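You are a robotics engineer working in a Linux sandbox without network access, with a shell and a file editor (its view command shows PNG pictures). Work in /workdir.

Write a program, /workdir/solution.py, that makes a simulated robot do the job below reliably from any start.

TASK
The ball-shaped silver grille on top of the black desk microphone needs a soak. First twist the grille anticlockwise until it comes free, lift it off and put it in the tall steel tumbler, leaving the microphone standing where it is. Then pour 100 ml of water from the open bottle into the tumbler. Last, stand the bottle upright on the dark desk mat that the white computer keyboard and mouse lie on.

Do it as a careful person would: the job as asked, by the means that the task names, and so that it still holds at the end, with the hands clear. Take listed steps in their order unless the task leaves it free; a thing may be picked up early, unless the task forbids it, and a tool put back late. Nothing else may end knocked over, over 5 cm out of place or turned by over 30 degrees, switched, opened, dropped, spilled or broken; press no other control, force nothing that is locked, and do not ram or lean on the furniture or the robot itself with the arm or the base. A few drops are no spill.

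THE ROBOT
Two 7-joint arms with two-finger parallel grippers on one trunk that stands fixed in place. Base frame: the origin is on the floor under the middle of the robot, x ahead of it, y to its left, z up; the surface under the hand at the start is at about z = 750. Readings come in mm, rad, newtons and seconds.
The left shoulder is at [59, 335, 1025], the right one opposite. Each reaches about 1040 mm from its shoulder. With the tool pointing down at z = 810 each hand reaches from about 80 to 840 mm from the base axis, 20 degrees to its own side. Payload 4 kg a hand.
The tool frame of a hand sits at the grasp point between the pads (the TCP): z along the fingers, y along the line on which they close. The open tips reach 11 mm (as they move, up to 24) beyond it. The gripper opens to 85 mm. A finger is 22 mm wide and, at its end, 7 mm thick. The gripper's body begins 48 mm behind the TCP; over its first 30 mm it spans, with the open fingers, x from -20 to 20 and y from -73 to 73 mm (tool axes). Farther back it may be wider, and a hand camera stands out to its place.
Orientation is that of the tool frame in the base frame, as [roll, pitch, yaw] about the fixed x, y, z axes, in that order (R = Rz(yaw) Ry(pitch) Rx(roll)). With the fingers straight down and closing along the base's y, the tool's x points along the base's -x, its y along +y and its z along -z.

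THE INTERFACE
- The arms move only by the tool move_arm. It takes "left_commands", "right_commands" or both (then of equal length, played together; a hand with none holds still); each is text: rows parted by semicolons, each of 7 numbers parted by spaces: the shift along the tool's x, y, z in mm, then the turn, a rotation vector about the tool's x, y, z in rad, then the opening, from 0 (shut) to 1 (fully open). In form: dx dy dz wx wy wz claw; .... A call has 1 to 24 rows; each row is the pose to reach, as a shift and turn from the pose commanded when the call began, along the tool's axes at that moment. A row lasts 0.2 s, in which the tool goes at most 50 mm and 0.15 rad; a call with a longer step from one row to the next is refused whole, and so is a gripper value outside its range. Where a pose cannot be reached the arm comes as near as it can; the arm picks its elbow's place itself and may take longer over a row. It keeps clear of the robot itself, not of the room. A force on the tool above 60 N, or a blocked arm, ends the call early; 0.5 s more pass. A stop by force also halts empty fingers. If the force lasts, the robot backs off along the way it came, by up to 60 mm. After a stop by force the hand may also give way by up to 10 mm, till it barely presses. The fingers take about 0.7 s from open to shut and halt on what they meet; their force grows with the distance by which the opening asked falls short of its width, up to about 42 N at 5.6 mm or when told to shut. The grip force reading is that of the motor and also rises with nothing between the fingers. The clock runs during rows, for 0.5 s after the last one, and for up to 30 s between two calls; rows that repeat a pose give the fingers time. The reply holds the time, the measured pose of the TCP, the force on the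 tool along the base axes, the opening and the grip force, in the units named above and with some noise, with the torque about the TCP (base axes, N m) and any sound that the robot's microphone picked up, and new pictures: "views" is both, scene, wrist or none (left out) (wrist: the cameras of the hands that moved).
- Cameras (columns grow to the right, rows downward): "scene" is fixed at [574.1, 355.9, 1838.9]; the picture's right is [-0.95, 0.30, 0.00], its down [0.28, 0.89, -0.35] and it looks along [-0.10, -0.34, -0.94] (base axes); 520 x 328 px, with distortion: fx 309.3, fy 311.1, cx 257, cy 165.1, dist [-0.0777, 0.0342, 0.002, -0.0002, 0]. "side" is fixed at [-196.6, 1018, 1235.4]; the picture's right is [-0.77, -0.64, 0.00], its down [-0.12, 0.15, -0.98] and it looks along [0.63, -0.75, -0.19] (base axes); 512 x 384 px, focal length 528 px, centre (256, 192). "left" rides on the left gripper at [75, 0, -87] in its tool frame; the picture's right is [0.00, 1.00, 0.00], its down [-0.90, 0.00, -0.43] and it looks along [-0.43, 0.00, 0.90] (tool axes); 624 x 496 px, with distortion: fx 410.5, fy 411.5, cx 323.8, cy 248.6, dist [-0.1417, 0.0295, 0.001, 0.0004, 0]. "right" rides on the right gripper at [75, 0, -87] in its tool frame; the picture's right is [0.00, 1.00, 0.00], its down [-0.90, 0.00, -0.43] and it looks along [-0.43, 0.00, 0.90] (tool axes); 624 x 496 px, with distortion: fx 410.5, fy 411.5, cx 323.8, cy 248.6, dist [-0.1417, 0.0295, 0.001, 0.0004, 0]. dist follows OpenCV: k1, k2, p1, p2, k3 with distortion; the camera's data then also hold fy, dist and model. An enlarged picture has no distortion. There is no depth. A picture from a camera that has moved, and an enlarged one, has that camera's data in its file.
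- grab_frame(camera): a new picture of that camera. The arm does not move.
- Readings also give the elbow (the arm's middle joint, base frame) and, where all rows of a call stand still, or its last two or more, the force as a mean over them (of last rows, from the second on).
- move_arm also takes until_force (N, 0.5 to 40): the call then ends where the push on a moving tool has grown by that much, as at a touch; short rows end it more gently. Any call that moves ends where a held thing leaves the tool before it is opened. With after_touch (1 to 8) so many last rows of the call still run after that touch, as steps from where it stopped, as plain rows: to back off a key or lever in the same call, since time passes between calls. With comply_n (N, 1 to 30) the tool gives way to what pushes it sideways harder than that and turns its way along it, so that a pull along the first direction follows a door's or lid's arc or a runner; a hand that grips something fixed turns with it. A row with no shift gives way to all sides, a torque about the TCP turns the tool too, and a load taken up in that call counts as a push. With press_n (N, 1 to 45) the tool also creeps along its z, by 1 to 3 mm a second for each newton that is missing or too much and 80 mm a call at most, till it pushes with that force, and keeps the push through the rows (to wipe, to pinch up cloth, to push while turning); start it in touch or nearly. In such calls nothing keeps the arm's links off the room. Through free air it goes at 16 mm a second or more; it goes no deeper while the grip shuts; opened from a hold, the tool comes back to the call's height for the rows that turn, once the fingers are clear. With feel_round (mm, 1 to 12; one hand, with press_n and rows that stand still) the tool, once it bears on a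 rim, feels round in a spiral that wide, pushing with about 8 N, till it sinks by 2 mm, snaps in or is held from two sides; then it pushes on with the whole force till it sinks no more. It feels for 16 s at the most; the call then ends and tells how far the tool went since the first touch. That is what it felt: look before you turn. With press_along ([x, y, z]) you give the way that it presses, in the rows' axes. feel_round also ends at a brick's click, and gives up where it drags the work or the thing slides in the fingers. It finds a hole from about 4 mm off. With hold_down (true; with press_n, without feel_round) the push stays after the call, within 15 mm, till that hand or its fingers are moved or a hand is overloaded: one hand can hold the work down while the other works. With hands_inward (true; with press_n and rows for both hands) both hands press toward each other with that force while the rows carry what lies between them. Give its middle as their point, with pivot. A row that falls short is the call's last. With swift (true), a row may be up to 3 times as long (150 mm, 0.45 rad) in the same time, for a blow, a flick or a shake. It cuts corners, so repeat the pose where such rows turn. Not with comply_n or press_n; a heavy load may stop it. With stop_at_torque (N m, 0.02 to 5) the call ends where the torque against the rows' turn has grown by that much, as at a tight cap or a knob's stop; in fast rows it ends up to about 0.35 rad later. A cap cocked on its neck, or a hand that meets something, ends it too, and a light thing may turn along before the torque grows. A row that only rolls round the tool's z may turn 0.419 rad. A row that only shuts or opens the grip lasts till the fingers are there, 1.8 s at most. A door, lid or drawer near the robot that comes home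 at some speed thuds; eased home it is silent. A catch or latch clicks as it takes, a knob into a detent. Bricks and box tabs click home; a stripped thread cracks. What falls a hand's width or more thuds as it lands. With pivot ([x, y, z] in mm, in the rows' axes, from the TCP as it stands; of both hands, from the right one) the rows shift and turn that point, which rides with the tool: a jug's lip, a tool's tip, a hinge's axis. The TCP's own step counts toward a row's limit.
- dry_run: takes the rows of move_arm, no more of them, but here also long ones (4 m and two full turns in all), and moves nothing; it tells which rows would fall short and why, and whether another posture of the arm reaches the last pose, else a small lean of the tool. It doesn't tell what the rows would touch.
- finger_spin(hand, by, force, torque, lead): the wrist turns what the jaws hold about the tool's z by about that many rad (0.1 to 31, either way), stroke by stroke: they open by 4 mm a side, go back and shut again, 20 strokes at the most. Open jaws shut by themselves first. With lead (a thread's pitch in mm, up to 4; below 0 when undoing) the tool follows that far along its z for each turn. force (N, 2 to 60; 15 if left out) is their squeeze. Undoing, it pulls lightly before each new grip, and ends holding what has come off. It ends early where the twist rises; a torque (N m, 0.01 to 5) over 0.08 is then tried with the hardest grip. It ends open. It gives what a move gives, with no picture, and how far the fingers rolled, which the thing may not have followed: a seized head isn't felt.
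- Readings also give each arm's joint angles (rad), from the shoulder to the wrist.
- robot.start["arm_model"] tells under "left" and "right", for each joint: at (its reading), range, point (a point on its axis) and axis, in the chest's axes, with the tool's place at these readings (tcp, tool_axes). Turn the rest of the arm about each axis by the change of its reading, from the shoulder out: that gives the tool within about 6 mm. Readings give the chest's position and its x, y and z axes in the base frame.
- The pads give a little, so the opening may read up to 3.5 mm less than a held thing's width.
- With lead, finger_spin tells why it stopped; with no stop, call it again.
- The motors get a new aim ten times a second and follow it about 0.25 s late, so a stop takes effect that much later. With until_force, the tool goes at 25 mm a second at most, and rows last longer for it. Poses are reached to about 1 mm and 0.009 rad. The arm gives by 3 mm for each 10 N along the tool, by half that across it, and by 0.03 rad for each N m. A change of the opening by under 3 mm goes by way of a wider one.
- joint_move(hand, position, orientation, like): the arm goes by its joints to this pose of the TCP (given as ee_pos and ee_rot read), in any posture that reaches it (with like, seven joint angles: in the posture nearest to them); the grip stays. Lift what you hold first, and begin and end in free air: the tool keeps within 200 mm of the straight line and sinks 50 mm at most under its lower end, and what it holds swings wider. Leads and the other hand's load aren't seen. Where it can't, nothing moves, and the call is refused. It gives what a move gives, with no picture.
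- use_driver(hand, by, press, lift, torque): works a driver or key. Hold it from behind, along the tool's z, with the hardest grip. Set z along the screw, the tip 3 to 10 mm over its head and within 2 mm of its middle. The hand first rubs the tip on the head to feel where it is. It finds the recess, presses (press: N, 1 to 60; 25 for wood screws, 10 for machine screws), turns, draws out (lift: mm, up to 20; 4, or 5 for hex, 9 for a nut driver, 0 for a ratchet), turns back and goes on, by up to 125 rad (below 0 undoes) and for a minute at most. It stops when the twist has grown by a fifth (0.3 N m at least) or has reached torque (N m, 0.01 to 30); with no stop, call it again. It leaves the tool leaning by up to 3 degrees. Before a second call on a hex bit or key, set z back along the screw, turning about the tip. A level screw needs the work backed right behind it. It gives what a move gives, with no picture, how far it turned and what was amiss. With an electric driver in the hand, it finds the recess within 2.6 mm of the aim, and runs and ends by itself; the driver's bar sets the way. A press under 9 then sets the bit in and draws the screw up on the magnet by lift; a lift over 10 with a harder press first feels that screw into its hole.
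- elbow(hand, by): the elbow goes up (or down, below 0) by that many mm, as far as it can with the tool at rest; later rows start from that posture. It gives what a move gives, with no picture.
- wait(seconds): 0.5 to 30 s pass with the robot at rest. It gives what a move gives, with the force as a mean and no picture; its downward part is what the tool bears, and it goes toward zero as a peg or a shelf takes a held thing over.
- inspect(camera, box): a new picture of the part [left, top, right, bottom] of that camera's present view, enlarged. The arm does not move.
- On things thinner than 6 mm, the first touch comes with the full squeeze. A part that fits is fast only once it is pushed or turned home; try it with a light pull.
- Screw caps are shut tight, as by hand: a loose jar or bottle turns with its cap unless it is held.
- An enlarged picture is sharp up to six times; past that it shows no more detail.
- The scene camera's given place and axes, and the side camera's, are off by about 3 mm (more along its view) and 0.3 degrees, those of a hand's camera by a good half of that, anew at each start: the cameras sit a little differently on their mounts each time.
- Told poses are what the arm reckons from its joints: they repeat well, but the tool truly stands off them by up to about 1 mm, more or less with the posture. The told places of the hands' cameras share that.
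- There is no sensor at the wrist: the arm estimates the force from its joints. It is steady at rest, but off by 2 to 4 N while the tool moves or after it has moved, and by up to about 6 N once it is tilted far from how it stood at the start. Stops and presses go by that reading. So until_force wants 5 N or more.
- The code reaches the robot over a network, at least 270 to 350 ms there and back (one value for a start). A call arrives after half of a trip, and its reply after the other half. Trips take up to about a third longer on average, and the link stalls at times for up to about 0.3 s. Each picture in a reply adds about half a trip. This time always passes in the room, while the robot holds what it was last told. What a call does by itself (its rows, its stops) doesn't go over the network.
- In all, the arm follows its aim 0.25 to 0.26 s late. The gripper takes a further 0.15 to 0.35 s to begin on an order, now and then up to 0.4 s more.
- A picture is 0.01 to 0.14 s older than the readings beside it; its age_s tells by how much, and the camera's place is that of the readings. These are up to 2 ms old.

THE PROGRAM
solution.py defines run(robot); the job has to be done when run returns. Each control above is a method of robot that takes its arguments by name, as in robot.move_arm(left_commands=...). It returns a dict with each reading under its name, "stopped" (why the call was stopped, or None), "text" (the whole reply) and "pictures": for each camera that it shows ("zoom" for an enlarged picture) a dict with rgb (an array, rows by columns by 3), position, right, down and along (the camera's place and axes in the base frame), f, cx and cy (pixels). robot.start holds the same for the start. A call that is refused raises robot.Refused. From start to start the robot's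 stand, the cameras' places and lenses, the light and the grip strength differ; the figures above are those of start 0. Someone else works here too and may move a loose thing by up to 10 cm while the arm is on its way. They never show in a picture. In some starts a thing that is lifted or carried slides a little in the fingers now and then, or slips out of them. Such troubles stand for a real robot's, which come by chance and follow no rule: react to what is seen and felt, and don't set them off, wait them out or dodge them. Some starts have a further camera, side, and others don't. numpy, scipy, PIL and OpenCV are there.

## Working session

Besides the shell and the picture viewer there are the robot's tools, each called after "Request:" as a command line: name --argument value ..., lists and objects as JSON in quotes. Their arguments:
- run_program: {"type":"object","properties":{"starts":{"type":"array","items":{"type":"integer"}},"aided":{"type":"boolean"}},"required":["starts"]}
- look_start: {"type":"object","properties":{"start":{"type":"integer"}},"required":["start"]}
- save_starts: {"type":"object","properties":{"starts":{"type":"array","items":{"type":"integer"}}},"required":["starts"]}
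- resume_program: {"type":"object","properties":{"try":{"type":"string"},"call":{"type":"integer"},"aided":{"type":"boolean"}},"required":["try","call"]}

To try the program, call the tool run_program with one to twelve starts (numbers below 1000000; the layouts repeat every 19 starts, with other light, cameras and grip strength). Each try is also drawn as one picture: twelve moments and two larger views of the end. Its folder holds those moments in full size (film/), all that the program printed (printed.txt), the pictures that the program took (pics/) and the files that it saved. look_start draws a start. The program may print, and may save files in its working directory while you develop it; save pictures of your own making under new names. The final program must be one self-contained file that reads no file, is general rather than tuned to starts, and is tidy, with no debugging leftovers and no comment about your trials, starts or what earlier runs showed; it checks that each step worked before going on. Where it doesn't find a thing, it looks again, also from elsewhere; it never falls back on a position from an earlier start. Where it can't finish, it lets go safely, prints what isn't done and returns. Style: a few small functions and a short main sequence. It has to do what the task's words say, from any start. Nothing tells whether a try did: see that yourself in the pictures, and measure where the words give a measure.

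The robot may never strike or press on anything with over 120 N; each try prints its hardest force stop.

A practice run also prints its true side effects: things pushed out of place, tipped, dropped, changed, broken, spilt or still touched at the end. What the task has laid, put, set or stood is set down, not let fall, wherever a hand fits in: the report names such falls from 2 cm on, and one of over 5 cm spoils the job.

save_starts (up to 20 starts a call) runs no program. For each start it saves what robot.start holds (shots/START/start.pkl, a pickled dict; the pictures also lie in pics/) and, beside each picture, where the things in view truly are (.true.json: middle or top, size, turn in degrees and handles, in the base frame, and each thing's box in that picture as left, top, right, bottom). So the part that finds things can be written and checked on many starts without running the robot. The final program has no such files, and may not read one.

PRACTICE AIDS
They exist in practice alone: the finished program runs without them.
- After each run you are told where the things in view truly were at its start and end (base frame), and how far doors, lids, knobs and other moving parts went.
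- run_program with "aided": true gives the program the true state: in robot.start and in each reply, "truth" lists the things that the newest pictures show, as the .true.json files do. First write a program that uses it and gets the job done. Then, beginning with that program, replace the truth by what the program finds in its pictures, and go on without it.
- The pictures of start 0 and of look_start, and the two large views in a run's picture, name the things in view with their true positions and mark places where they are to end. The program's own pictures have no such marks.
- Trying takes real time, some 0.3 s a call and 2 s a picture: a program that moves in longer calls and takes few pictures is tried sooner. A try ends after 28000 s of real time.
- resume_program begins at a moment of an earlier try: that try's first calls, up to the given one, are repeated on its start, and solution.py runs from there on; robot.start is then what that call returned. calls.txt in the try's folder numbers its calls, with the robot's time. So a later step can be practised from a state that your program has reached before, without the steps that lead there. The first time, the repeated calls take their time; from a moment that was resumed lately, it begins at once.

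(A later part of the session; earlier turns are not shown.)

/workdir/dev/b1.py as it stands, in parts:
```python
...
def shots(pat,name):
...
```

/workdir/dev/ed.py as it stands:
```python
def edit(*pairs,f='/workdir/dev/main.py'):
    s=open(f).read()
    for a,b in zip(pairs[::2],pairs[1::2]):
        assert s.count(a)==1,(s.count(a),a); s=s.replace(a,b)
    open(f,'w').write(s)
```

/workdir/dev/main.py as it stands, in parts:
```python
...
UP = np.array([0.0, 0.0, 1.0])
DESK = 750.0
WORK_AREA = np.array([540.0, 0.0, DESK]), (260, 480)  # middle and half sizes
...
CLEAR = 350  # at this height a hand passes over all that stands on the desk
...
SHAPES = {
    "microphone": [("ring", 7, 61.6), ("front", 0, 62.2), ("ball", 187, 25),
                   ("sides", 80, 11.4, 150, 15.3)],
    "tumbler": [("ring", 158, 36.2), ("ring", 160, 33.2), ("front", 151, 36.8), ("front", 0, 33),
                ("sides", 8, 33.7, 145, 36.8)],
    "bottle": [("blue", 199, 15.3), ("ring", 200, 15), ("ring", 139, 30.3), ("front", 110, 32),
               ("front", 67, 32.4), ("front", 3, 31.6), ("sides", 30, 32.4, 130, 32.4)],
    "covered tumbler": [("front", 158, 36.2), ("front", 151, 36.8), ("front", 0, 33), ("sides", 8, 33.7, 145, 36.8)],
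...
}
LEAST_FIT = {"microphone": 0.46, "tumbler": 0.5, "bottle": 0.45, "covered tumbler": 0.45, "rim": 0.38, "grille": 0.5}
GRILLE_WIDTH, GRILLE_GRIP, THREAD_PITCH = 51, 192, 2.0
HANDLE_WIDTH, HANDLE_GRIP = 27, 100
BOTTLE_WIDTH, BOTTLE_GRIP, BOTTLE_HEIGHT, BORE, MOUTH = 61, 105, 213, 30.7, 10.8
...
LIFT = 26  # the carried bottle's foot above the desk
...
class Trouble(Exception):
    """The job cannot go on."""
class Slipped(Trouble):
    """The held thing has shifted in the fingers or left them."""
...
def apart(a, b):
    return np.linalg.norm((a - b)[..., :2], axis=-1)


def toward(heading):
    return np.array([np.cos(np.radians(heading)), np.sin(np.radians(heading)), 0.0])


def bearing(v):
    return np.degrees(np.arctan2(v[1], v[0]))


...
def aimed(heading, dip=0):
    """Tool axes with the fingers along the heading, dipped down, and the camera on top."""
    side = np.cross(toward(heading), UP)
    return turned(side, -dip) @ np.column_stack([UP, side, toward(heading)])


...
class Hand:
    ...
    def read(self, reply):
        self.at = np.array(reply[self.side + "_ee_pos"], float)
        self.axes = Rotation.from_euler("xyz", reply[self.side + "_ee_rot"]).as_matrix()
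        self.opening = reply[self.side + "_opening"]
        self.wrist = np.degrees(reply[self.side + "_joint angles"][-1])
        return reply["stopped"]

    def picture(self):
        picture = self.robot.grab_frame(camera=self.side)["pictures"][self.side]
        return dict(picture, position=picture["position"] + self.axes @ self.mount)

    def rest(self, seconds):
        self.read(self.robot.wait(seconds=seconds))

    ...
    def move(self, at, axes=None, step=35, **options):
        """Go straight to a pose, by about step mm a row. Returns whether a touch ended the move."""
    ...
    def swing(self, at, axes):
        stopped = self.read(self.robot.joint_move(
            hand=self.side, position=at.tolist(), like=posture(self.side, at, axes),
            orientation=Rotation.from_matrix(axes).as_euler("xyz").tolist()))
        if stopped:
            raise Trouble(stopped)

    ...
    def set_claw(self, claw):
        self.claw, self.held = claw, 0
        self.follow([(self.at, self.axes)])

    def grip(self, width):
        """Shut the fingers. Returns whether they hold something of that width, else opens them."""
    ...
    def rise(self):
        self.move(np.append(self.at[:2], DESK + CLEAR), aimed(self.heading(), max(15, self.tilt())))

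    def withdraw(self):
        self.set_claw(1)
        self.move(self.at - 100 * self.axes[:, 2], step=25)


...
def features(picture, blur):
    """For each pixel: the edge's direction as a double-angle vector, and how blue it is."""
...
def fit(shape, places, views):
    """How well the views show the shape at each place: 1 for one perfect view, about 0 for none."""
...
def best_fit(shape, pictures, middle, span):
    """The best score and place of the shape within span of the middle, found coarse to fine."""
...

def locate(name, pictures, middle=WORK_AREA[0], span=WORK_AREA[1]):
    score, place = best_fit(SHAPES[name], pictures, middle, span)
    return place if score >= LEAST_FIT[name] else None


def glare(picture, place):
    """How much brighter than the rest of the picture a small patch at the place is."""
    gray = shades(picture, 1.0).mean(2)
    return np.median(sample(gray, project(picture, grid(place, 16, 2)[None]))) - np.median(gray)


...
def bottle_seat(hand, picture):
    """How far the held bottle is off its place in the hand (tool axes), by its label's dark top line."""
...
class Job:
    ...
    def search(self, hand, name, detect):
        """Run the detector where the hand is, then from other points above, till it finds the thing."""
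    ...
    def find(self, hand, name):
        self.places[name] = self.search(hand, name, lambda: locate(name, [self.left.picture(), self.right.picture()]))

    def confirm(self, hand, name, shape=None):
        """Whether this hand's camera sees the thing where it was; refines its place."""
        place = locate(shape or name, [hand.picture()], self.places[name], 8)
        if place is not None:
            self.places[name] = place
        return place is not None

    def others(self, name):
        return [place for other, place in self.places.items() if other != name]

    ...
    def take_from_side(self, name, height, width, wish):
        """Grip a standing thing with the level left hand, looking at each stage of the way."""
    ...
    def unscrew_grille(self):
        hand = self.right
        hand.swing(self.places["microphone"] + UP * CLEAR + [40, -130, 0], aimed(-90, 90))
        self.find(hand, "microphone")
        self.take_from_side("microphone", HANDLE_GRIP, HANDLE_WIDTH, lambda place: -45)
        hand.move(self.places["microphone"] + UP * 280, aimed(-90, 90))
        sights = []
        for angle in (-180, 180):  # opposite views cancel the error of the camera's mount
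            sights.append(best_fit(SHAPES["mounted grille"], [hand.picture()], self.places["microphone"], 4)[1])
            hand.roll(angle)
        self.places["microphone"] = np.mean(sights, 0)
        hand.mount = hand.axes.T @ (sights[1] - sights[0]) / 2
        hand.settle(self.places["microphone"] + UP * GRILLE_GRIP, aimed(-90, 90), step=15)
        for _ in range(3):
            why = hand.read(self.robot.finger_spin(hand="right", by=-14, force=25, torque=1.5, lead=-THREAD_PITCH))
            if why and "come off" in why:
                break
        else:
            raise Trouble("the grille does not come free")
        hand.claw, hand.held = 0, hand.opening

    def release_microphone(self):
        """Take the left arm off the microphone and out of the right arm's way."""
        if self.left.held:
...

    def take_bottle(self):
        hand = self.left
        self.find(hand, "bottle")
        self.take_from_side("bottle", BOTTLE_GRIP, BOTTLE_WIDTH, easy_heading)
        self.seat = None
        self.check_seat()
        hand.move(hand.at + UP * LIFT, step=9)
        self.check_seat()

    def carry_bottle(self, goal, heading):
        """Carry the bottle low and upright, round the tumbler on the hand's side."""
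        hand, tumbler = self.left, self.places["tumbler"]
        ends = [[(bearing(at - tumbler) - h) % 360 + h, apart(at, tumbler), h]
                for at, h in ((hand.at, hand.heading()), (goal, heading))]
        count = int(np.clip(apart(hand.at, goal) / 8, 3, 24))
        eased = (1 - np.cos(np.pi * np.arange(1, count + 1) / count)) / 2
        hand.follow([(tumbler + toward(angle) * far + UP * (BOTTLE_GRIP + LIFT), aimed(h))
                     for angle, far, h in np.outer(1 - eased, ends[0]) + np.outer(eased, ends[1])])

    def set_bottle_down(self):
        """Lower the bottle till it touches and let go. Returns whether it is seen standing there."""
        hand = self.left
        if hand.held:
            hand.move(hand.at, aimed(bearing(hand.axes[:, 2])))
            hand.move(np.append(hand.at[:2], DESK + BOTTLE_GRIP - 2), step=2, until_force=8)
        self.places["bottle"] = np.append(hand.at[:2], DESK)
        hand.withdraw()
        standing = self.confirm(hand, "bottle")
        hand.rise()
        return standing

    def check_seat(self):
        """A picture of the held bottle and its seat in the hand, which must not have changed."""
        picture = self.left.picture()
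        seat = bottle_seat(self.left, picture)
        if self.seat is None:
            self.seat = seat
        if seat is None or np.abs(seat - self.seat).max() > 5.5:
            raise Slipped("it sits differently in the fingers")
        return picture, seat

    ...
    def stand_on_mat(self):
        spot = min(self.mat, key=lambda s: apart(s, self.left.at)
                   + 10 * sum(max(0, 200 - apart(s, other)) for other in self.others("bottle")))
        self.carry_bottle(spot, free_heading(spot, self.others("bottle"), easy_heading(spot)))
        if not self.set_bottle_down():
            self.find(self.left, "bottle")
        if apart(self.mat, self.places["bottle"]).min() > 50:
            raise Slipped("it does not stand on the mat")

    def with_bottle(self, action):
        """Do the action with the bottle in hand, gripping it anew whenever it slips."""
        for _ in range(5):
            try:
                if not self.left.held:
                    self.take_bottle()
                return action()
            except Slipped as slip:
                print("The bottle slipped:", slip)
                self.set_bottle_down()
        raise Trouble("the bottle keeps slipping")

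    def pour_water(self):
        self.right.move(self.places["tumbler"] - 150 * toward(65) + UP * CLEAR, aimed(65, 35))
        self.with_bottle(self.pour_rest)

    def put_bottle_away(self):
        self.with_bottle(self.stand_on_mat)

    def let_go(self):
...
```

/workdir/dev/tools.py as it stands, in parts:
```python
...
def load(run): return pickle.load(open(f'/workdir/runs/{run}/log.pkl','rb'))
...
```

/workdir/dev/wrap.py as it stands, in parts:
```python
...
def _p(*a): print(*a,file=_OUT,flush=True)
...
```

```bash
cd /workdir/dev; cat > b2.py <<'E'
from b1 import *
rng=np.random.default_rng(0)
D=list(shots('01[01]*','bottle'))
for d in D:
    if d[4][0]>600: d[4][2]=753
for low in (1,0):
    E=[d for d in D if (d[2]['position'][2]<1000)==low]; V=[[(d[2],Mn.features(d[2],1.0))] for d in E]
    for kind,h,r in (('blue',199,15.3),('ring',200,15),('front',110,32),('front',64,32.4),('front',3,31.6)):
        print(kind,h,np.array([np.mean([Mn.fit([(kind,h+dh,r)],d[4][None],v)[0] for d,v in zip(E,V)]) for dh in range(-5,6)]).round(2))
for name in ('bottle','microphone','rim','tumbler','covered tumbler'):
    D=list(shots('011*',name)); D=D[::max(1,len(D)//24)]; sh=Mn.SHAPES[name]; R=[]; F=[]
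    for d in D:
        t=Mn.best_fit(sh,[d[2]],d[4],8)[0]; w=Mn.best_fit(sh,[d[2]],d[4],112)[0]; R.append((t,t/w))
        for _ in range(2):
            o=Mn.toward(rng.uniform(0,360))*rng.uniform(25,100); f=Mn.best_fit(sh,[d[2]],d[4]+o,8)[0]; F.append((f,f/t))
    R=np.array(R);F=np.array(F); print(name,len(D),'true min',R.min(0),'false',np.sort(F[:,0])[-4:],np.sort(F[:,1])[-4:])
E
time python b2.py
```

```text
blue 199 [0.1  0.16 0.31 0.56 0.9  1.33 1.44 1.34 1.03 0.53 0.2 ]
ring 200 [0.25 0.35 0.4  0.41 0.37 0.38 0.5  0.47 0.3  0.18 0.18]
front 110 [0.28 0.24 0.46 0.37 0.52 0.7  0.56 0.55 0.25 0.1  0.12]
front 64 [0.42 0.47 0.53 0.66 0.74 0.7  0.6  0.58 0.54 0.4  0.26]
front 3 [0.22 0.25 0.3  0.36 0.4  0.42 0.43 0.41 0.4  0.38 0.34]
blue 199 [0.58 0.77 1.04 1.35 1.6  1.7  1.68 1.57 1.43 1.26 1.08]
ring 200 [0.58 0.62 0.66 0.66 0.62 0.62 0.63 0.6  0.56 0.5  0.45]
front 110 [0.35 0.41 0.47 0.51 0.53 0.51 0.5  0.49 0.49 0.48 0.46]
front 64 [0.69 0.73 0.76 0.76 0.75 0.73 0.7  0.67 0.65 0.62 0.56]
front 3 [0.35 0.39 0.43 0.45 0.45 0.45 0.43 0.41 0.39 0.37 0.36]
bottle 29 true min [0.558 1.   ] false [0.358 0.359 0.366 0.395] [0.6   0.603 0.605 0.623]
microphone 24 true min [0.574 1.   ] false [0.29  0.294 0.311 0.332] [0.417 0.417 0.435 0.467]
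rim 16 true min [0.469 1.   ] false [0.165 0.165 0.235 0.29 ] [0.313 0.314 0.427 0.428]
tumbler 38 true min [0.575 1.   ] false [0.234 0.253 0.295 0.321] [0.345 0.423 0.439 0.452]
covered tumbler 15 true min [0.541 1.   ] false [0.26  0.271 0.281 0.291] [0.411 0.44  0.441 0.452]
real	1m1.027s
user	0m57.479s
sys	0m0.963s
```

```bash
cd /workdir/dev; cat > gs.py <<'E'
import sys,re,glob
import numpy as np
for f in sorted(glob.glob(f'/workdir/runs/{sys.argv[1]}*/trace.txt')):
    out=[]; on=False
    for l in open(f):
        w=l.split()
        if len(w)>3 and w[3]=='r':
            on=on or w[2]=='finger'; p=np.array([float(x) for x in re.search(r'\[(.*?)\]',l).group(1).split()]); o=float(re.search(r' o ([\d.]+)',l).group(1))
            if on and o>55: break
        if on and 'TRUE microphone grille' in l:
            v=[float(x) for x in re.findall(r'-?[\d.]+',l)]; d=np.array(v[:3])-p; out.append('%.0f,%.0f/%d'%(np.hypot(*d[:2]),d[2],v[3]))
    print(f.split('/')[-2][9:],*out[:9])
E
python gs.py '01[01]'
```

```text
10 0,-4/0 0,-4/0 1,-4/0 1,-4/0 1,-4/0 1,-4/0 1,-3/0 0,-4/0 0,-3/0
11 1,-5/1 1,-5/1 1,-5/0 1,-5/0 0,-4/1 1,-5/1 1,-4/1 1,-4/1 1,-5/1
12 1,-4/0 0,-4/0 0,-3/1 1,-3/1 0,-3/0 0,-4/0 1,-4/0 0,-4/0 0,-3/0
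13 1,-5/0 1,-5/0 0,-4/1 0,-5/1 1,-5/1 0,-5/1 1,-5/0 1,-5/0 1,-4/0
14 0,-4/0 0,-4/0 0,-4/0 0,-4/0 1,-4/0 0,-4/0 0,-4/0 0,-3/0 0,-4/0
15 0,-4/0 1,-4/0 1,-4/1 1,-4/0 1,-4/0 1,-5/0 1,-5/0 0,-4/0 1,-5/0
16 1,-5/0 1,-5/0 1,-4/7 1,-4/7 1,-3/10 2,-4/10 1,-4/10 1,-4/11 1,-4/11
17 1,-4/0 1,-4/0 1,-4/0 1,-4/0 1,-3/5 1,-3/5 1,-3/5 0,-3/5
18 1,-3/1 2,-4/1 1,-4/0 1,-5/0 1,-4/0 1,-4/0 1,-3/1 1,-4/1
19 1,-3/1 0,-3/1 0,-4/0 1,-2/0 1,-3/1 1,-3/0 1,-3/1 1,-3/1 1,-4/1
20 0,-4/0 0,-4/0 0,-4/0 0,-4/0 0,-4/0 0,-3/1 0,-4/0 0,-4/1 0,-3/0
21 0,-4/0 1,-3/0 1,-3/0 2,-3/0 0,-3/0 1,-3/0 1,-3/0 0,-3/1 1,-4/1
22 1,-4/1 0,-4/1 2,-5/0 1,-5/0 2,-4/0 1,-4/1 2,-4/0 1,-4/0 2,-4/0
23 1,-3/1 1,-3/1 1,-3/8 0,-3/10 1,-2/10 1,-3/10 0,-2/10 0,-3/10 0,-3/10
25 1,-3/2 1,-3/2 1,-2/5 0,-2/5 0,-2/5 1,-2/5 0,-3/5 1,-2/5 1,-2/5
28 0,-4/1 0,-4/1 0,-4/0 0,-4/0 1,-4/0 0,-4/0 0,-4/0 1,-4/0 0,-4/1
```

```bash
cd /workdir/dev; for f in ../runs/0{09,10,11}*/trace.txt; do echo -n "$(grep -c 'TRUE lid' $f) "; done; echo; cat > /tmp/e.py <<'E'
import sys; sys.path.insert(0,'/workdir/dev')
from ed import edit
s=open('/workdir/dev/main.py').read()
def part(a,b): return s[s.index(a):s.index(b)]
edit('("blue", 199, 15.3)','("blue", 200, 15.3)','("front", 67, 32.4)','("front", 63, 32.4)',
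'''LEAST_FIT = {"microphone": 0.46, "tumbler": 0.5, "bottle": 0.45, "covered tumbler": 0.45, "rim": 0.38, "grille": 0.5}
''','',
part('def locate(','def glare'),'''def locate(name, pictures):
    score, place = best_fit(SHAPES[name], pictures, *WORK_AREA)
    return place if score > 0.47 else None


''',
part('    def confirm(','    def others'),'''    def confirm(self, hand, name, shape=None):
        """Whether this hand's camera sees the thing where it was; refines its place."""
        score, place = best_fit(SHAPES[shape or name], [hand.picture()], self.places[name], 112)
        there = score > 0.36 and apart(place, self.places[name]) < 12
        if there:
            self.places[name] = place
        return there

''',
part('    def take_bottle(','    def carry_bottle'),'''    def grip_bottle_again(self):
        """Set the slipped bottle down and grip it where it stands. Returns whether that worked."""
        hand = self.left
        self.lower_bottle()
        hand.move(np.append(hand.at[:2], DESK + BOTTLE_GRIP), step=5, until_force=10)
        if bottle_seat(hand, hand.picture()) is None or not hand.grip(BOTTLE_WIDTH):
            hand.withdraw()
            hand.rise()
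        return bool(hand.held)

    def take_bottle(self, again):
        hand = self.left
        if not (again and self.grip_bottle_again()):
            self.find(hand, "bottle")
            self.take_from_side("bottle", BOTTLE_GRIP, BOTTLE_WIDTH, easy_heading)
        self.seat = None
        self.check_seat()
        hand.move(hand.at + UP * LIFT, step=9)
        self.check_seat()

''',
part('    def set_bottle_down(','    def check_seat'),'''    def lower_bottle(self):
        """Lower the bottle till it touches, and open the fingers."""
        hand = self.left
        if hand.held:
            hand.move(np.append(hand.at[:2], DESK + BOTTLE_GRIP - 3), step=2, until_force=8)
        hand.set_claw(1)

''',
'''        if not self.set_bottle_down():
            self.find(self.left, "bottle")
        if apart(self.mat, self.places["bottle"]).min() > 50:
            raise Slipped("it does not stand on the mat")
''','''        self.check_seat()
        self.lower_bottle()
        self.places["bottle"] = spot
''',
part('    def with_bottle(','    def pour_water'),'''    def with_bottle(self, action):
        """Do the action with the bottle in hand, gripping it anew whenever it slips."""
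        for slips in range(10):
            try:
                if slips or not self.left.held:
                    self.take_bottle(again=slips > 0)
                return action()
            except Slipped as slip:
                print("The bottle slipped:", slip)
        raise Trouble("the bottle keeps slipping")

''',
'''        self.with_bottle(self.stand_on_mat)
''','''        for _ in range(3):
            self.with_bottle(self.stand_on_mat)
            self.left.withdraw()
            self.left.rise()
            if not self.confirm(self.left, "bottle"):
                self.find(self.left, "bottle")
            if apart(self.mat, self.places["bottle"]).min() < 50:
                return
        raise Trouble("the bottle does not stay on the mat")
''')
E
python /tmp/e.py; python - <<'E'
import pickle
print({i:pickle.load(open(f'/workdir/shots/{i}/start.pkl','rb'))['left_ee_pos'][:2] for i in range(20)})
E
head -3 ../runs/010_start10/calls.txt; grep -h -A3 -E "^(8[0-9]|9[0-9]) pic left" ../runs/011_start{18,19,20,21,22,28}/trace.txt | grep "'bottle'"
```

```text
1 1 1 1 1 1 1 1 1 1 1 1 1 1 1 1 1 1 1 1 1 1 
{0: [387.5, 248.3], 1: [450.0, 93.9], 2: [436.0, 146.1], 3: [427.0, 170.1], 4: [443.4, 123.4], 5: [436.3, 143.8], 6: [320.2, 197.0], 7: [444.6, 118.2], 8: [356.3, 120.4], 9: [397.5, 229.7], 10: [436.0, 146.2], 11: [439.3, 134.6], 12: [366.7, 81.8], 13: [344.0, 151.9], 14: [424.9, 175.8], 15: [423.9, 178.2], 16: [335.2, 170.6], 17: [441.6, 128.6], 18: [439.3, 138.2], 19: [416.6, 194.0]}
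1 0.2 s grab_frame
2 0.8 s grab_frame
3 1.3 s grab_frame
     best_fit ['bottle'] 0.42 [753.6  87.8 750. ]
     best_fit ['bottle'] 0.57 [753.5  89.  750. ]
     best_fit ['bottle'] 0.36 [704.2 128.4 750. ]
     best_fit ['bottle'] 0.56 [701.5 138.2 750. ]
     best_fit ['bottle'] 0.51 [756.7  29.8 750. ]
     best_fit ['bottle'] 0.50 [756.2  85.  750. ]
     best_fit ['bottle'] 0.40 [696.1 141.9 750. ]
     best_fit ['bottle'] 0.60 [697.5 140.2 750. ]
     best_fit ['bottle'] 0.37 [705.1 134.2 750. ]
     best_fit ['bottle'] 0.53 [704.  137.2 750. ]
```

```bash
cd /workdir/dev; cat > /tmp/e.py <<'E'
import sys; sys.path.insert(0,'/workdir/dev')
from ed import edit
edit('''        self.check_seat()
        self.lower_bottle()
''','''        self.lower_bottle()
''','''        if hand.held:
            hand.move(np.append(hand.at[:2], DESK + BOTTLE_GRIP - 3)''','''        if hand.held:
            hand.move(hand.at, aimed(bearing(hand.axes[:, 2])))
            hand.move(np.append(hand.at[:2], DESK + BOTTLE_GRIP - 3)''','ys, DESK + 2))','ys, DESK + 3))',
'''glare(picture, floor) < 0.9 and locate("grille", [picture], floor, 4) is not None''','''glare(picture, floor) < 0.9 and best_fit(SHAPES["grille"], [picture], floor, 4)[0] > 0.5''')
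E
python /tmp/e.py; grep -h -A1 glare ../runs/01*/trace.txt | grep -v '^--' | awk '/glare/{printf "%.2f/", $2} /best/{printf "%s ", $3}'; echo
cat > fault.py <<'E'

# ---- practice fault injection
_IDS={0: [387.5, 248.3], 1: [450.0, 93.9], 2: [436.0, 146.1], 3: [427.0, 170.1], 4: [443.4, 123.4], 5: [436.3, 143.8], 6: [320.2, 197.0], 7: [444.6, 118.2], 8: [356.3, 120.4], 9: [397.5, 229.7], 11: [439.3, 134.6], 12: [366.7, 81.8], 13: [344.0, 151.9], 14: [424.9, 175.8], 16: [335.2, 170.6], 19: [416.6, 194.0]}
_FAULT={0:('tumbler',-100,0),1:('tumbler',60,-60),2:('tumbler',0,65),3:('bottle',-100,0),4:('bottle',70,-70),6:('bottle',0,100),9:('microphone',-70,70),7:('microphone',50,-85),
        5:('drop',70,-100),8:('drop',0,0),12:('drop',30,130),19:('drop',20,200)}
_clean=_run
def _run(robot):
    sid=min(_IDS,key=lambda i:np.linalg.norm(np.array(_IDS[i])-robot.start['left_ee_pos'][:2])); name,dx,dy=_FAULT[sid]; d=np.array([dx,dy,0.]); print('FAULT',name,dx,dy)
    survey,take,release=Job.survey,Job.take_from_side,Job.release_microphone; todo=[1]
    def new_survey(s):
        survey(s)
        if name=='drop': return
        h=s.left; home=h.at,h.axes
        s.right.swing(s.places["microphone"] + UP * CLEAR + [40, -230, 0], aimed(-90, 90))
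        take(s,name,*{'tumbler':(90,70,lambda p:-45),'bottle':(105,61,easy_heading),'microphone':(100,27,lambda p:-45)}[name])
        p=h.at; h.move(p+UP*18,step=8); h.move(p+UP*18+d,step=15); h.move(p+d-UP*2,step=3,until_force=8); h.withdraw(); h.rise(); h.swing(*home); _p('---- moved')
    def new_take(s,n,*a):
        if n==name and todo: todo.pop(); s.places[n]=s.places[n]-d
        take(s,n,*a)
    def new_release(s):
        release(s)
        if name=='drop' and todo:
            todo.pop(); h=s.right; h.move(s.places['microphone']+d+UP*260); w=h.held; h.set_claw(.7); h.rest(2); h.set_claw(0); h.held=w; _p('---- dropped')
    Job.survey,Job.take_from_side,Job.release_microphone=new_survey,new_take,new_release
    if _LOOK:
        def look(s): s.search(s.right,'x',lambda:[s.left.picture(),s.right.picture(),None][2])
        Job.pick_up_grille=look
    _clean(robot)
_LOOK=True
E
cd ..; cat dev/main.py dev/wrap.py dev/fault.py > solution.py; python -c "import ast;ast.parse(open('solution.py').read())"
```

```text
-0.02/0.82 0.04/0.92 0.07/0.65 0.05/0.82 0.19/0.75 -0.05/0.94 -0.07/0.77 -0.11/0.89 0.03/0.89 0.06/0.80 -0.07/0.91 -0.05/0.98 -0.10/0.86 -0.06/0.87 -0.03/0.78 -0.05/0.84 
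```

Request:
run_program --starts '[0,1,2,3,4,6,7,9,5,8,12]' --aided true

```text
start 0: the program ran to its end; ended at 270 s after 114 calls; force stops 0; side effects: vacuum cup was pushed out of place; picture: runs/012_start0/film.png
truly, at the start (base frame, mm): desk microphone middle [470.0, -180.0, 840.0], turned -90.0 degrees; water bottle middle [470.0, 200.0, 856.0], turned -90.0 degrees; steel tumbler middle [500.0, 50.0, 830.0], turned -90.0 degrees; desk mat middle [766.0, 305.0, 751.0], turned -91.0 degrees; microphone grille middle [470.0, -180.0, 939.0], turned -90.0 degrees; lid middle [400.0, 300.0, 756.0], turned -90.0 degrees; microphone plug middle [350.0, -100.0, 759.0], turned 0.0 degrees; microphone lead middle [473.0, -241.0, 768.0]
truly, at the end (base frame, mm): desk microphone middle [471.0, -179.0, 840.0], turned -90.0 degrees; water bottle middle [703.0, 134.0, 859.0], turned -48.0 degrees; steel tumbler middle [401.0, 49.0, 830.0], turned -90.0 degrees; desk mat middle [766.0, 305.0, 751.0], turned -91.0 degrees; microphone plug middle [350.0, -100.0, 759.0], turned 0.0 degrees; microphone grille middle [397.0, 43.0, 779.0], turned 152.0 degrees; arrow down key middle [809.0, 220.0, 759.0], slid to -0.0 (shut 0.0, open 2.0); arrow right key middle [808.0, 201.0, 759.0], slid to -0.0 (shut 0.0, open 2.0); arrow left key middle [809.0, 239.0, 759.0], slid to -0.0 (shut 0.0, open 2.0); number pad zero key middle [808.0, 170.0, 759.0], slid to -0.0 (shut 0.0, open 2.0); right ctrl key middle [809.0, 266.0, 759.0], slid to -0.0 (shut 0.0, open 2.0); number pad point key middle [808.0, 142.0, 759.0], slid to -0.0 (shut 0.0, open 2.0); arrow up key middle [827.0, 220.0, 760.0], slid to -0.0 (shut 0.0, open 2.0); menu key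 middle [809.0, 293.0, 759.0], slid to -0.0 (shut 0.0, open 2.0); number pad one key middle [827.0, 179.0, 760.0], slid to -0.0 (shut 0.0, open 2.0); number pad comma key middle [808.0, 123.0, 759.0], slid to -0.0 (shut 0.0, open 2.0)
truly, parts that move: number pad comma key slides from 0 (shut) to 2 (open) mm: -0 at the start, -0 to -0 on the way, -0 at the end; number pad point key slides from 0 (shut) to 2 (open) mm: -0 at the start, -0 to -0 on the way, -0 at the end; number pad zero key slides from 0 (shut) to 2 (open) mm: -0 at the start, -0 to -0 on the way, -0 at the end; number pad ok key slides from 0 (shut) to 2 (open) mm: -0 at the start, -0 to -0 on the way, -0 at the end; number pad three key slides from 0 (shut) to 2 (open) mm: -0 at the start, -0 to -0 on the way, -0 at the end; arrow right key slides from 0 (shut) to 2 (open) mm: -0 at the start, -0 to -0 on the way, -0 at the end; number pad two key slides from 0 (shut) to 2 (open) mm: -0 at the start, -0 to -0 on the way, -0 at the end; menu key slides from 0 (shut) to 2 (open) mm: -0 at the start, -0 to -0 on the way, -0 at the end
FAULT tumbler -100 0
Poured 105 ml.
Done.
calls 114 pics 39 real 703

start 1: the program ran to its end; ended at 266 s after 114 calls; force stops 0; side effects: vacuum cup was pushed out of place; picture: runs/012_start1/film.png
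truly, at the start (base frame, mm): desk microphone middle [520.0, -280.0, 840.0], turned -90.0 degrees; water bottle middle [520.0, 100.0, 856.0], turned -90.0 degrees; steel tumbler middle [550.0, -50.0, 830.0], turned -90.0 degrees; desk mat middle [816.0, 205.0, 751.0], turned -91.0 degrees; microphone grille middle [520.0, -280.0, 939.0], turned -90.0 degrees; lid middle [450.0, 200.0, 756.0], turned -90.0 degrees; microphone plug middle [400.0, -200.0, 759.0], turned 0.0 degrees
truly, at the end (base frame, mm): desk microphone middle [520.0, -279.0, 840.0], turned -90.0 degrees; water bottle middle [745.0, 40.0, 859.0], turned -40.0 degrees; steel tumbler middle [612.0, -108.0, 830.0], turned -88.0 degrees; desk mat middle [816.0, 205.0, 751.0], turned -91.0 degrees; microphone lead middle [523.0, -340.0, 768.0]; microphone grille middle [614.0, -112.0, 775.0], turned -164.0 degrees; microphone plug middle [400.0, -200.0, 759.0], turned 0.0 degrees; arrow right key middle [858.0, 101.0, 759.0], slid to -0.0 (shut 0.0, open 2.0); arrow down key middle [859.0, 120.0, 759.0], slid to -0.0 (shut 0.0, open 2.0); number pad zero key middle [858.0, 70.0, 759.0], slid to -0.0 (shut 0.0, open 2.0); arrow left key middle [859.0, 139.0, 759.0], slid to -0.0 (shut 0.0, open 2.0); number pad point key middle [858.0, 42.0, 759.0], slid to -0.0 (shut 0.0, open 2.0); right ctrl key middle [859.0, 166.0, 759.0], slid to -0.0 (shut 0.0, open 2.0); number pad comma key middle [858.0, 23.0, 759.0], slid to -0.0 (shut 0.0, open 2.0); number pad one key middle [877.0, 79.0, 760.0], slid to -0.0 (shut 0.0, open 2.0); arrow up key middle [877.0, 120.0, 760.0], slid to -0.0 (shut 0.0, open 2.0)
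truly, parts that move: number pad comma key slides from 0 (shut) to 2 (open) mm: -0 at the start, -0 to -0 on the way, -0 at the end; number pad point key slides from 0 (shut) to 2 (open) mm: -0 at the start, -0 to -0 on the way, -0 at the end; number pad zero key slides from 0 (shut) to 2 (open) mm: -0 at the start, -0 to -0 on the way, -0 at the end; arrow right key slides from 0 (shut) to 2 (open) mm: -0 at the start, -0 to -0 on the way, -0 at the end; number pad ok key slides from 0 (shut) to 2 (open) mm: -0 at the start, -0 to -0 on the way, -0 at the end; number pad three key slides from 0 (shut) to 2 (open) mm: -0 at the start, -0 to -0 on the way, -0 at the end; arrow down key slides from 0 (shut) to 2 (open) mm: -0 at the start, -0 to -0 on the way, -0 at the end; number pad two key slides from 0 (shut) to 2 (open) mm: -0 at the start, -0 to -0 on the way, -0 at the end
FAULT tumbler 60 -60
Poured 95 ml.
Done.
calls 114 pics 39 real 726

start 2: the program ran to its end; ended at 199 s after 84 calls; force stops 0; side effects: water tipped; spilled 254 ml or g; vacuum cup was pushed out of place; something was spilt; picture: runs/012_start2/film.png
truly, at the start (base frame, mm): desk microphone middle [520.0, -230.0, 840.0], turned -90.0 degrees; water bottle middle [520.0, 150.0, 856.0], turned -90.0 degrees; steel tumbler middle [550.0, 0.0, 830.0], turned -90.0 degrees; desk mat middle [816.0, 255.0, 751.0], turned -91.0 degrees; microphone grille middle [520.0, -230.0, 939.0], turned -90.0 degrees; microphone plug middle [400.0, -150.0, 759.0], turned 0.0 degrees; microphone lead middle [523.0, -291.0, 768.0]; lid middle [450.0, 250.0, 756.0], turned -90.0 degrees
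truly, at the end (base frame, mm): desk microphone middle [519.0, -231.0, 840.0], turned -90.0 degrees; water bottle middle [565.0, 281.0, 781.0], turned -12.0 degrees; steel tumbler middle [551.0, 65.0, 830.0], turned -89.0 degrees; desk mat middle [816.0, 255.0, 751.0], turned -91.0 degrees; microphone plug middle [400.0, -150.0, 759.0], turned 0.0 degrees; microphone lead middle [522.0, -291.0, 768.0]; lid middle [450.0, 250.0, 756.0], turned -90.0 degrees
truly, parts that move: number pad comma key slides from 0 (shut) to 2 (open) mm: -0 at the start, -0 to -0 on the way, -0 at the end; number pad point key slides from 0 (shut) to 2 (open) mm: -0 at the start, -0 to -0 on the way, -0 at the end; number pad zero key slides from 0 (shut) to 2 (open) mm: -0 at the start, -0 to -0 on the way, -0 at the end; number pad ok key slides from 0 (shut) to 2 (open) mm: -0 at the start, -0 to -0 on the way, -0 at the end; number pad three key slides from 0 (shut) to 2 (open) mm: -0 at the start, -0 to -0 on the way, -0 at the end; arrow right key slides from 0 (shut) to 2 (open) mm: -0 at the start, -0 to -0 on the way, -0 at the end; number pad two key slides from 0 (shut) to 2 (open) mm: -0 at the start, -0 to -0 on the way, -0 at the end; arrow down key slides from 0 (shut) to 2 (open) mm: -0 at the start, -0 to -0 on the way, -0 at the end
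FAULT tumbler 0 65
Stopped: the bottle is nowhere to be seen. Not done: pour the water, stand the bottle on the mat.
calls 84 pics 31 real 401

start 3: the program ran to its end; ended at 301 s after 128 calls; force stops 0; side effects: none; picture: runs/012_start3/film.png
truly, at the start (base frame, mm): desk microphone middle [470.0, -180.0, 840.0], turned -90.0 degrees; water bottle middle [470.0, 200.0, 856.0], turned -90.0 degrees; steel tumbler middle [500.0, 50.0, 830.0], turned -90.0 degrees; desk mat middle [766.0, 305.0, 751.0], turned -91.0 degrees; microphone grille middle [470.0, -180.0, 939.0], turned -90.0 degrees; lid middle [400.0, 300.0, 756.0], turned -90.0 degrees; microphone plug middle [350.0, -100.0, 759.0], turned 0.0 degrees; microphone lead middle [473.0, -241.0, 768.0]
truly, at the end (base frame, mm): desk microphone middle [471.0, -179.0, 840.0], turned -90.0 degrees; water bottle middle [699.0, 140.0, 859.0], turned -29.0 degrees; steel tumbler middle [500.0, 50.0, 830.0], turned -90.0 degrees; desk mat middle [766.0, 305.0, 751.0], turned -91.0 degrees; microphone grille middle [497.0, 44.0, 778.0], turned -167.0 degrees; microphone plug middle [350.0, -100.0, 759.0], turned 0.0 degrees; microphone lead middle [474.0, -240.0, 768.0]; arrow down key middle [809.0, 220.0, 759.0], slid to -0.0 (shut 0.0, open 2.0); arrow right key middle [808.0, 201.0, 759.0], slid to -0.0 (shut 0.0, open 2.0); arrow left key middle [809.0, 239.0, 759.0], slid to -0.0 (shut 0.0, open 2.0); right ctrl key middle [809.0, 266.0, 759.0], slid to -0.0 (shut 0.0, open 2.0); number pad zero key middle [808.0, 170.0, 759.0], slid to -0.0 (shut 0.0, open 2.0); menu key middle [809.0, 293.0, 759.0], slid to -0.0 (shut 0.0, open 2.0); number pad point key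 middle [808.0, 142.0, 759.0], slid to -0.0 (shut 0.0, open 2.0); arrow up key middle [827.0, 220.0, 760.0], slid to -0.0 (shut 0.0, open 2.0); number pad one key middle [827.0, 179.0, 760.0], slid to -0.0 (shut 0.0, open 2.0)
truly, parts that move: menu key slides from 0 (shut) to 2 (open) mm: -0 at the start, -0 to -0 on the way, -0 at the end; right alt key slides from 0 (shut) to 2 (open) mm: -0 at the start, -0 to -0 on the way, -0 at the end; right ctrl key slides from 0 (shut) to 2 (open) mm: -0 at the start, -0 to -0 on the way, -0 at the end; arrow left key slides from 0 (shut) to 2 (open) mm: -0 at the start, -0 to -0 on the way, -0 at the end; arrow down key slides from 0 (shut) to 2 (open) mm: -0 at the start, -0 to -0 on the way, -0 at the end; space key slides from 0 (shut) to 2 (open) mm: -0 at the start, -0 to -0 on the way, -0 at the end; arrow right key slides from 0 (shut) to 2 (open) mm: -0 at the start, -0 to -0 on the way, -0 at the end; slash key slides from 0 (shut) to 2 (open) mm: -0 at the start, -0 to -0 on the way, -0 at the end
FAULT bottle -100 0
Poured 106 ml.
Done.
calls 128 pics 44 real 841

start 4: the program ran to its end; ended at 270 s after 116 calls; force stops 0; side effects: none; picture: runs/012_start4/film.png
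truly, at the start (base frame, mm): desk microphone middle [520.0, -280.0, 840.0], turned -90.0 degrees; water bottle middle [520.0, 100.0, 856.0], turned -90.0 degrees; steel tumbler middle [550.0, -50.0, 830.0], turned -90.0 degrees; desk mat middle [816.0, 205.0, 751.0], turned -91.0 degrees; microphone grille middle [520.0, -280.0, 939.0], turned -90.0 degrees; microphone plug middle [400.0, -200.0, 759.0], turned 0.0 degrees; lid middle [450.0, 200.0, 756.0], turned -90.0 degrees; microphone lead middle [523.0, -341.0, 768.0]
truly, at the end (base frame, mm): desk microphone middle [520.0, -280.0, 840.0], turned -90.0 degrees; water bottle middle [746.0, 38.0, 859.0], turned -51.0 degrees; steel tumbler middle [550.0, -51.0, 830.0], turned -90.0 degrees; desk mat middle [816.0, 205.0, 751.0], turned -91.0 degrees; microphone plug middle [400.0, -200.0, 759.0], turned 0.0 degrees; microphone grille middle [547.0, -49.0, 775.0], turned 157.0 degrees; microphone lead middle [523.0, -340.0, 768.0]; arrow right key middle [858.0, 101.0, 759.0], slid to -0.0 (shut 0.0, open 2.0); number pad zero key middle [858.0, 70.0, 759.0], slid to -0.0 (shut 0.0, open 2.0); arrow down key middle [859.0, 120.0, 759.0], slid to -0.0 (shut 0.0, open 2.0); arrow left key middle [859.0, 139.0, 759.0], slid to -0.0 (shut 0.0, open 2.0); number pad point key middle [858.0, 42.0, 759.0], slid to -0.0 (shut 0.0, open 2.0); right ctrl key middle [859.0, 166.0, 759.0], slid to -0.0 (shut 0.0, open 2.0); number pad comma key middle [858.0, 23.0, 759.0], slid to -0.0 (shut 0.0, open 2.0); number pad one key middle [877.0, 79.0, 760.0], slid to -0.0 (shut 0.0, open 2.0); arrow up key middle [877.0, 120.0, 760.0], slid to -0.0 (shut 0.0, open 2.0)
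truly, parts that move: menu key slides from 0 (shut) to 2 (open) mm: -0 at the start, -0 to -0 on the way, -0 at the end; right alt key slides from 0 (shut) to 2 (open) mm: -0 at the start, -0 to -0 on the way, -0 at the end; right ctrl key slides from 0 (shut) to 2 (open) mm: -0 at the start, -0 to -0 on the way, -0 at the end; arrow left key slides from 0 (shut) to 2 (open) mm: -0 at the start, -0 to -0 on the way, -0 at the end; arrow down key slides from 0 (shut) to 2 (open) mm: -0 at the start, -0 to -0 on the way, -0 at the end; space key slides from 0 (shut) to 2 (open) mm: -0 at the start, -0 to -0 on the way, -0 at the end; arrow right key slides from 0 (shut) to 2 (open) mm: -0 at the start, -0 to -0 on the way, -0 at the end; slash key slides from 0 (shut) to 2 (open) mm: -0 at the start, -0 to -0 on the way, -0 at the end
FAULT bottle 70 -70
Poured 104 ml.
Done.
calls 116 pics 39 real 707

start 6: the program ran to its end; ended at 299 s after 130 calls; force stops 0; side effects: none; picture: runs/012_start6/film.png
truly, at the start (base frame, mm): desk microphone middle [470.0, -180.0, 840.0], turned -90.0 degrees; water bottle middle [470.0, 200.0, 856.0], turned -90.0 degrees; steel tumbler middle [500.0, 50.0, 830.0], turned -90.0 degrees; desk mat middle [766.0, 305.0, 751.0], turned -91.0 degrees; microphone grille middle [470.0, -180.0, 939.0], turned -90.0 degrees; microphone plug middle [350.0, -100.0, 759.0], turned 0.0 degrees; microphone lead middle [473.0, -241.0, 768.0]
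truly, at the end (base frame, mm): desk microphone middle [469.0, -180.0, 840.0], turned -90.0 degrees; water bottle middle [703.0, 134.0, 859.0], turned -67.0 degrees; steel tumbler middle [500.0, 51.0, 830.0], turned -90.0 degrees; desk mat middle [766.0, 305.0, 751.0], turned -91.0 degrees; microphone plug middle [350.0, -100.0, 759.0], turned 0.0 degrees; microphone grille middle [506.0, 53.0, 775.0], turned -173.0 degrees; microphone lead middle [472.0, -241.0, 768.0]; arrow down key middle [809.0, 220.0, 759.0], slid to -0.0 (shut 0.0, open 2.0); arrow right key middle [808.0, 201.0, 759.0], slid to -0.0 (shut 0.0, open 2.0); arrow left key middle [809.0, 239.0, 759.0], slid to -0.0 (shut 0.0, open 2.0); number pad zero key middle [808.0, 170.0, 759.0], slid to -0.0 (shut 0.0, open 2.0); right ctrl key middle [809.0, 266.0, 759.0], slid to -0.0 (shut 0.0, open 2.0); number pad point key middle [808.0, 142.0, 759.0], slid to -0.0 (shut 0.0, open 2.0); menu key middle [809.0, 293.0, 759.0], slid to -0.0 (shut 0.0, open 2.0); arrow up key middle [827.0, 220.0, 760.0], slid to -0.0 (shut 0.0, open 2.0); number pad one key middle [827.0, 179.0, 760.0], slid to -0.0 (shut 0.0, open 2.0)
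truly, parts that move: menu key slides from 0 (shut) to 2 (open) mm: -0 at the start, -0 to -0 on the way, -0 at the end; right alt key slides from 0 (shut) to 2 (open) mm: -0 at the start, -0 to -0 on the way, -0 at the end; right ctrl key slides from 0 (shut) to 2 (open) mm: -0 at the start, -0 to -0 on the way, -0 at the end; arrow left key slides from 0 (shut) to 2 (open) mm: -0 at the start, -0 to -0 on the way, -0 at the end; arrow down key slides from 0 (shut) to 2 (open) mm: -0 at the start, -0 to -0 on the way, -0 at the end; space key slides from 0 (shut) to 2 (open) mm: -0 at the start, -0 to -0 on the way, -0 at the end; arrow right key slides from 0 (shut) to 2 (open) mm: -0 at the start, -0 to -0 on the way, -0 at the end; slash key slides from 0 (shut) to 2 (open) mm: -0 at the start, -0 to -0 on the way, -0 at the end
FAULT bottle 0 100
The bottle slipped: it sits differently in the fingers
Poured 100 ml.
Done.
calls 130 pics 44 real 813

start 7: the program ran to its end; ended at 291 s after 127 calls; force stops 0; side effects: none; picture: runs/012_start7/film.png
truly, at the start (base frame, mm): desk microphone middle [520.0, -280.0, 840.0], turned -90.0 degrees; water bottle middle [520.0, 100.0, 856.0], turned -90.0 degrees; steel tumbler middle [550.0, -50.0, 830.0], turned -90.0 degrees; desk mat middle [816.0, 205.0, 751.0], turned -91.0 degrees; microphone grille middle [520.0, -280.0, 939.0], turned -90.0 degrees; lid middle [450.0, 200.0, 756.0], turned -90.0 degrees; microphone plug middle [400.0, -200.0, 759.0], turned 0.0 degrees; microphone lead middle [523.0, -341.0, 768.0]
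truly, at the end (base frame, mm): desk microphone middle [570.0, -365.0, 841.0], turned -90.0 degrees; water bottle middle [742.0, 41.0, 859.0], turned -42.0 degrees; steel tumbler middle [550.0, -50.0, 830.0], turned -90.0 degrees; desk mat middle [816.0, 205.0, 751.0], turned -91.0 degrees; microphone plug middle [465.0, -268.0, 759.0], turned -5.0 degrees; microphone grille middle [553.0, -47.0, 775.0], turned 176.0 degrees; arrow right key middle [858.0, 101.0, 759.0], slid to -0.0 (shut 0.0, open 2.0); arrow down key middle [859.0, 120.0, 759.0], slid to -0.0 (shut 0.0, open 2.0); number pad zero key middle [858.0, 70.0, 759.0], slid to -0.0 (shut 0.0, open 2.0); arrow left key middle [859.0, 139.0, 759.0], slid to -0.0 (shut 0.0, open 2.0); number pad point key middle [858.0, 42.0, 759.0], slid to -0.0 (shut 0.0, open 2.0); right ctrl key middle [859.0, 166.0, 759.0], slid to -0.0 (shut 0.0, open 2.0); number pad comma key middle [858.0, 23.0, 759.0], slid to -0.0 (shut 0.0, open 2.0); number pad one key middle [877.0, 79.0, 760.0], slid to -0.0 (shut 0.0, open 2.0); arrow up key middle [877.0, 120.0, 760.0], slid to -0.0 (shut 0.0, open 2.0); number pad two key middle [877.0, 60.0, 760.0], slid to -0.0 (shut 0.0, open 2.0)
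truly, parts that move: mouse button slides from 0 (shut) to 1 (open) mm: -0 at the start, -0 to -0 on the way, -0 at the end; third octave g natural piano key turns from 0 (shut) to 3 (open) degrees: -0 at the start, -0 to -0 on the way, -0 at the end; third octave f natural piano key turns from 0 (shut) to 3 (open) degrees: -0 at the start, -0 to -0 on the way, -0 at the end; third octave e natural piano key turns from 0 (shut) to 3 (open) degrees: -0 at the start, -0 to -0 on the way, -0 at the end; third octave d natural piano key turns from 0 (shut) to 3 (open) degrees: -0 at the start, -0 to -0 on the way, -0 at the end; third octave a natural piano key turns from 0 (shut) to 3 (open) degrees: -0 at the start, -0 to -0 on the way, -0 at the end; third octave c natural piano key turns from 0 (shut) to 3 (open) degrees: -0 at the start, -0 to -0 on the way, -0 at the end; second octave b natural piano key turns from 0 (shut) to 3 (open) degrees: -0 at the start, -0 to -0 on the way, -0 at the end
FAULT microphone 50 -85
Poured 107 ml.
Done.
calls 127 pics 44 real 843

start 9: the program ran to its end; ended at 94 s after 44 calls; force stops 0; side effects: none; picture: runs/012_start9/film.png
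truly, at the start (base frame, mm): desk microphone middle [470.0, -180.0, 840.0], turned -90.0 degrees; water bottle middle [470.0, 200.0, 856.0], turned -90.0 degrees; steel tumbler middle [500.0, 50.0, 830.0], turned -90.0 degrees; desk mat middle [766.0, 305.0, 751.0], turned -91.0 degrees; microphone grille middle [470.0, -180.0, 939.0], turned -90.0 degrees; lid middle [400.0, 300.0, 756.0], turned -90.0 degrees; microphone plug middle [350.0, -100.0, 759.0], turned 0.0 degrees; microphone lead middle [473.0, -241.0, 768.0]
truly, at the end (base frame, mm): desk microphone middle [397.0, -109.0, 848.0], turned -89.0 degrees; water bottle middle [470.0, 200.0, 856.0], turned -90.0 degrees; steel tumbler middle [500.0, 50.0, 830.0], turned -90.0 degrees; desk mat middle [766.0, 305.0, 751.0], turned -91.0 degrees; microphone grille middle [409.0, -112.0, 946.0], turned -89.0 degrees; microphone plug middle [346.0, -97.0, 757.0], turned -14.0 degrees; microphone lead middle [423.0, -199.0, 781.0]
FAULT microphone -70 70
Stopped: it found no way there; nothing moved. Not done: unscrew the grille, put the grille in the tumbler, pour the water, stand the bottle on the mat.
calls 44 pics 17 real 138

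start 5: the program ran to its end; ended at 136 s after 59 calls; force stops 0; side effects: none; picture: runs/012_start5/film.png
truly, at the start (base frame, mm): desk microphone middle [520.0, -230.0, 840.0], turned -90.0 degrees; water bottle middle [520.0, 150.0, 856.0], turned -90.0 degrees; steel tumbler middle [550.0, 0.0, 830.0], turned -90.0 degrees; desk mat middle [816.0, 255.0, 751.0], turned -91.0 degrees; microphone grille middle [520.0, -230.0, 939.0], turned -90.0 degrees; microphone plug middle [400.0, -149.0, 759.0], turned 0.0 degrees; lid middle [450.0, 250.0, 756.0], turned -90.0 degrees; microphone lead middle [523.0, -291.0, 768.0]
truly, at the end (base frame, mm): desk microphone middle [519.0, -231.0, 840.0], turned -90.0 degrees; water bottle middle [520.0, 150.0, 856.0], turned -90.0 degrees; steel tumbler middle [550.0, 0.0, 830.0], turned -90.0 degrees; desk mat middle [816.0, 255.0, 751.0], turned -91.0 degrees; lid middle [450.0, 250.0, 756.0], turned -90.0 degrees
truly, parts that move: number pad comma key slides from 0 (shut) to 2 (open) mm: -0 at the start, -0 to -0 on the way, -0 at the end; number pad point key slides from 0 (shut) to 2 (open) mm: -0 at the start, -0 to -0 on the way, -0 at the end; number pad ok key slides from 0 (shut) to 2 (open) mm: -0 at the start, -0 to -0 on the way, -0 at the end; number pad zero key slides from 0 (shut) to 2 (open) mm: -0 at the start, -0 to -0 on the way, -0 at the end; number pad three key slides from 0 (shut) to 2 (open) mm: -0 at the start, -0 to -0 on the way, -0 at the end
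FAULT drop 70 -100
The grille slipped: the right hand lost its hold
Stopped: the x is nowhere to be seen. Not done: put the grille in the tumbler, pour the water, stand the bottle on the mat.
calls 59 pics 23 real 215

start 8: the program ran to its end; ended at 138 s after 59 calls; force stops 0; side effects: microphone/cap on the floor; picture: runs/012_start8/film.png
truly, at the start (base frame, mm): desk microphone middle [520.0, -230.0, 840.0], turned -90.0 degrees; water bottle middle [520.0, 150.0, 856.0], turned -90.0 degrees; steel tumbler middle [550.0, 0.0, 830.0], turned -90.0 degrees; desk mat middle [816.0, 255.0, 751.0], turned -91.0 degrees; microphone grille middle [520.0, -230.0, 939.0], turned -90.0 degrees; microphone plug middle [400.0, -150.0, 759.0], turned 0.0 degrees; microphone lead middle [523.0, -291.0, 768.0]
truly, at the end (base frame, mm): desk microphone middle [521.0, -229.0, 840.0], turned -90.0 degrees; water bottle middle [520.0, 150.0, 856.0], turned -90.0 degrees; steel tumbler middle [550.0, 0.0, 830.0], turned -90.0 degrees; desk mat middle [816.0, 255.0, 751.0], turned -91.0 degrees; lid middle [450.0, 250.0, 756.0], turned -90.0 degrees
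truly, parts that move: number pad zero key slides from 0 (shut) to 2 (open) mm: -0 at the start, -0 to -0 on the way, -0 at the end
FAULT drop 0 0
The grille slipped: the right hand lost its hold
Stopped: the x is nowhere to be seen. Not done: put the grille in the tumbler, pour the water, stand the bottle on the mat.
calls 59 pics 23 real 237

start 12: the program ran to its end; ended at 139 s after 59 calls; force stops 0; side effects: none; picture: runs/012_start12/film.png
truly, at the start (base frame, mm): desk microphone middle [520.0, -280.0, 840.0], turned -90.0 degrees; water bottle middle [520.0, 100.0, 856.0], turned -90.0 degrees; steel tumbler middle [550.0, -50.0, 830.0], turned -90.0 degrees; desk mat middle [816.0, 205.0, 751.0], turned -91.0 degrees; microphone grille middle [520.0, -280.0, 939.0], turned -90.0 degrees
truly, at the end (base frame, mm): desk microphone middle [519.0, -280.0, 840.0], turned -90.0 degrees; water bottle middle [520.0, 100.0, 856.0], turned -90.0 degrees; steel tumbler middle [550.0, -50.0, 830.0], turned -90.0 degrees; desk mat middle [816.0, 205.0, 751.0], turned -91.0 degrees; lid middle [450.0, 200.0, 756.0], turned -90.0 degrees
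truly, parts that move: number pad comma key slides from 0 (shut) to 2 (open) mm: -0 at the start, -0 to -0 on the way, -0 at the end; number pad point key slides from 0 (shut) to 2 (open) mm: -0 at the start, -0 to -0 on the way, -0 at the end; mouse button slides from 0 (shut) to 1 (open) mm: -0 at the start, -0 to -0 on the way, -0 at the end; number pad ok key slides from 0 (shut) to 2 (open) mm: -0 at the start, -0 to -0 on the way, -0 at the end; number pad zero key slides from 0 (shut) to 2 (open) mm: -0 at the start, -0 to -0 on the way, -0 at the end; number pad three key slides from 0 (shut) to 2 (open) mm: -0 at the start, -0 to -0 on the way, -0 at the end
FAULT drop 30 130
The grille slipped: the right hand lost its hold
Stopped: the x is nowhere to be seen. Not done: put the grille in the tumbler, pour the water, stand the bottle on the mat.
calls 59 pics 23 real 238
```

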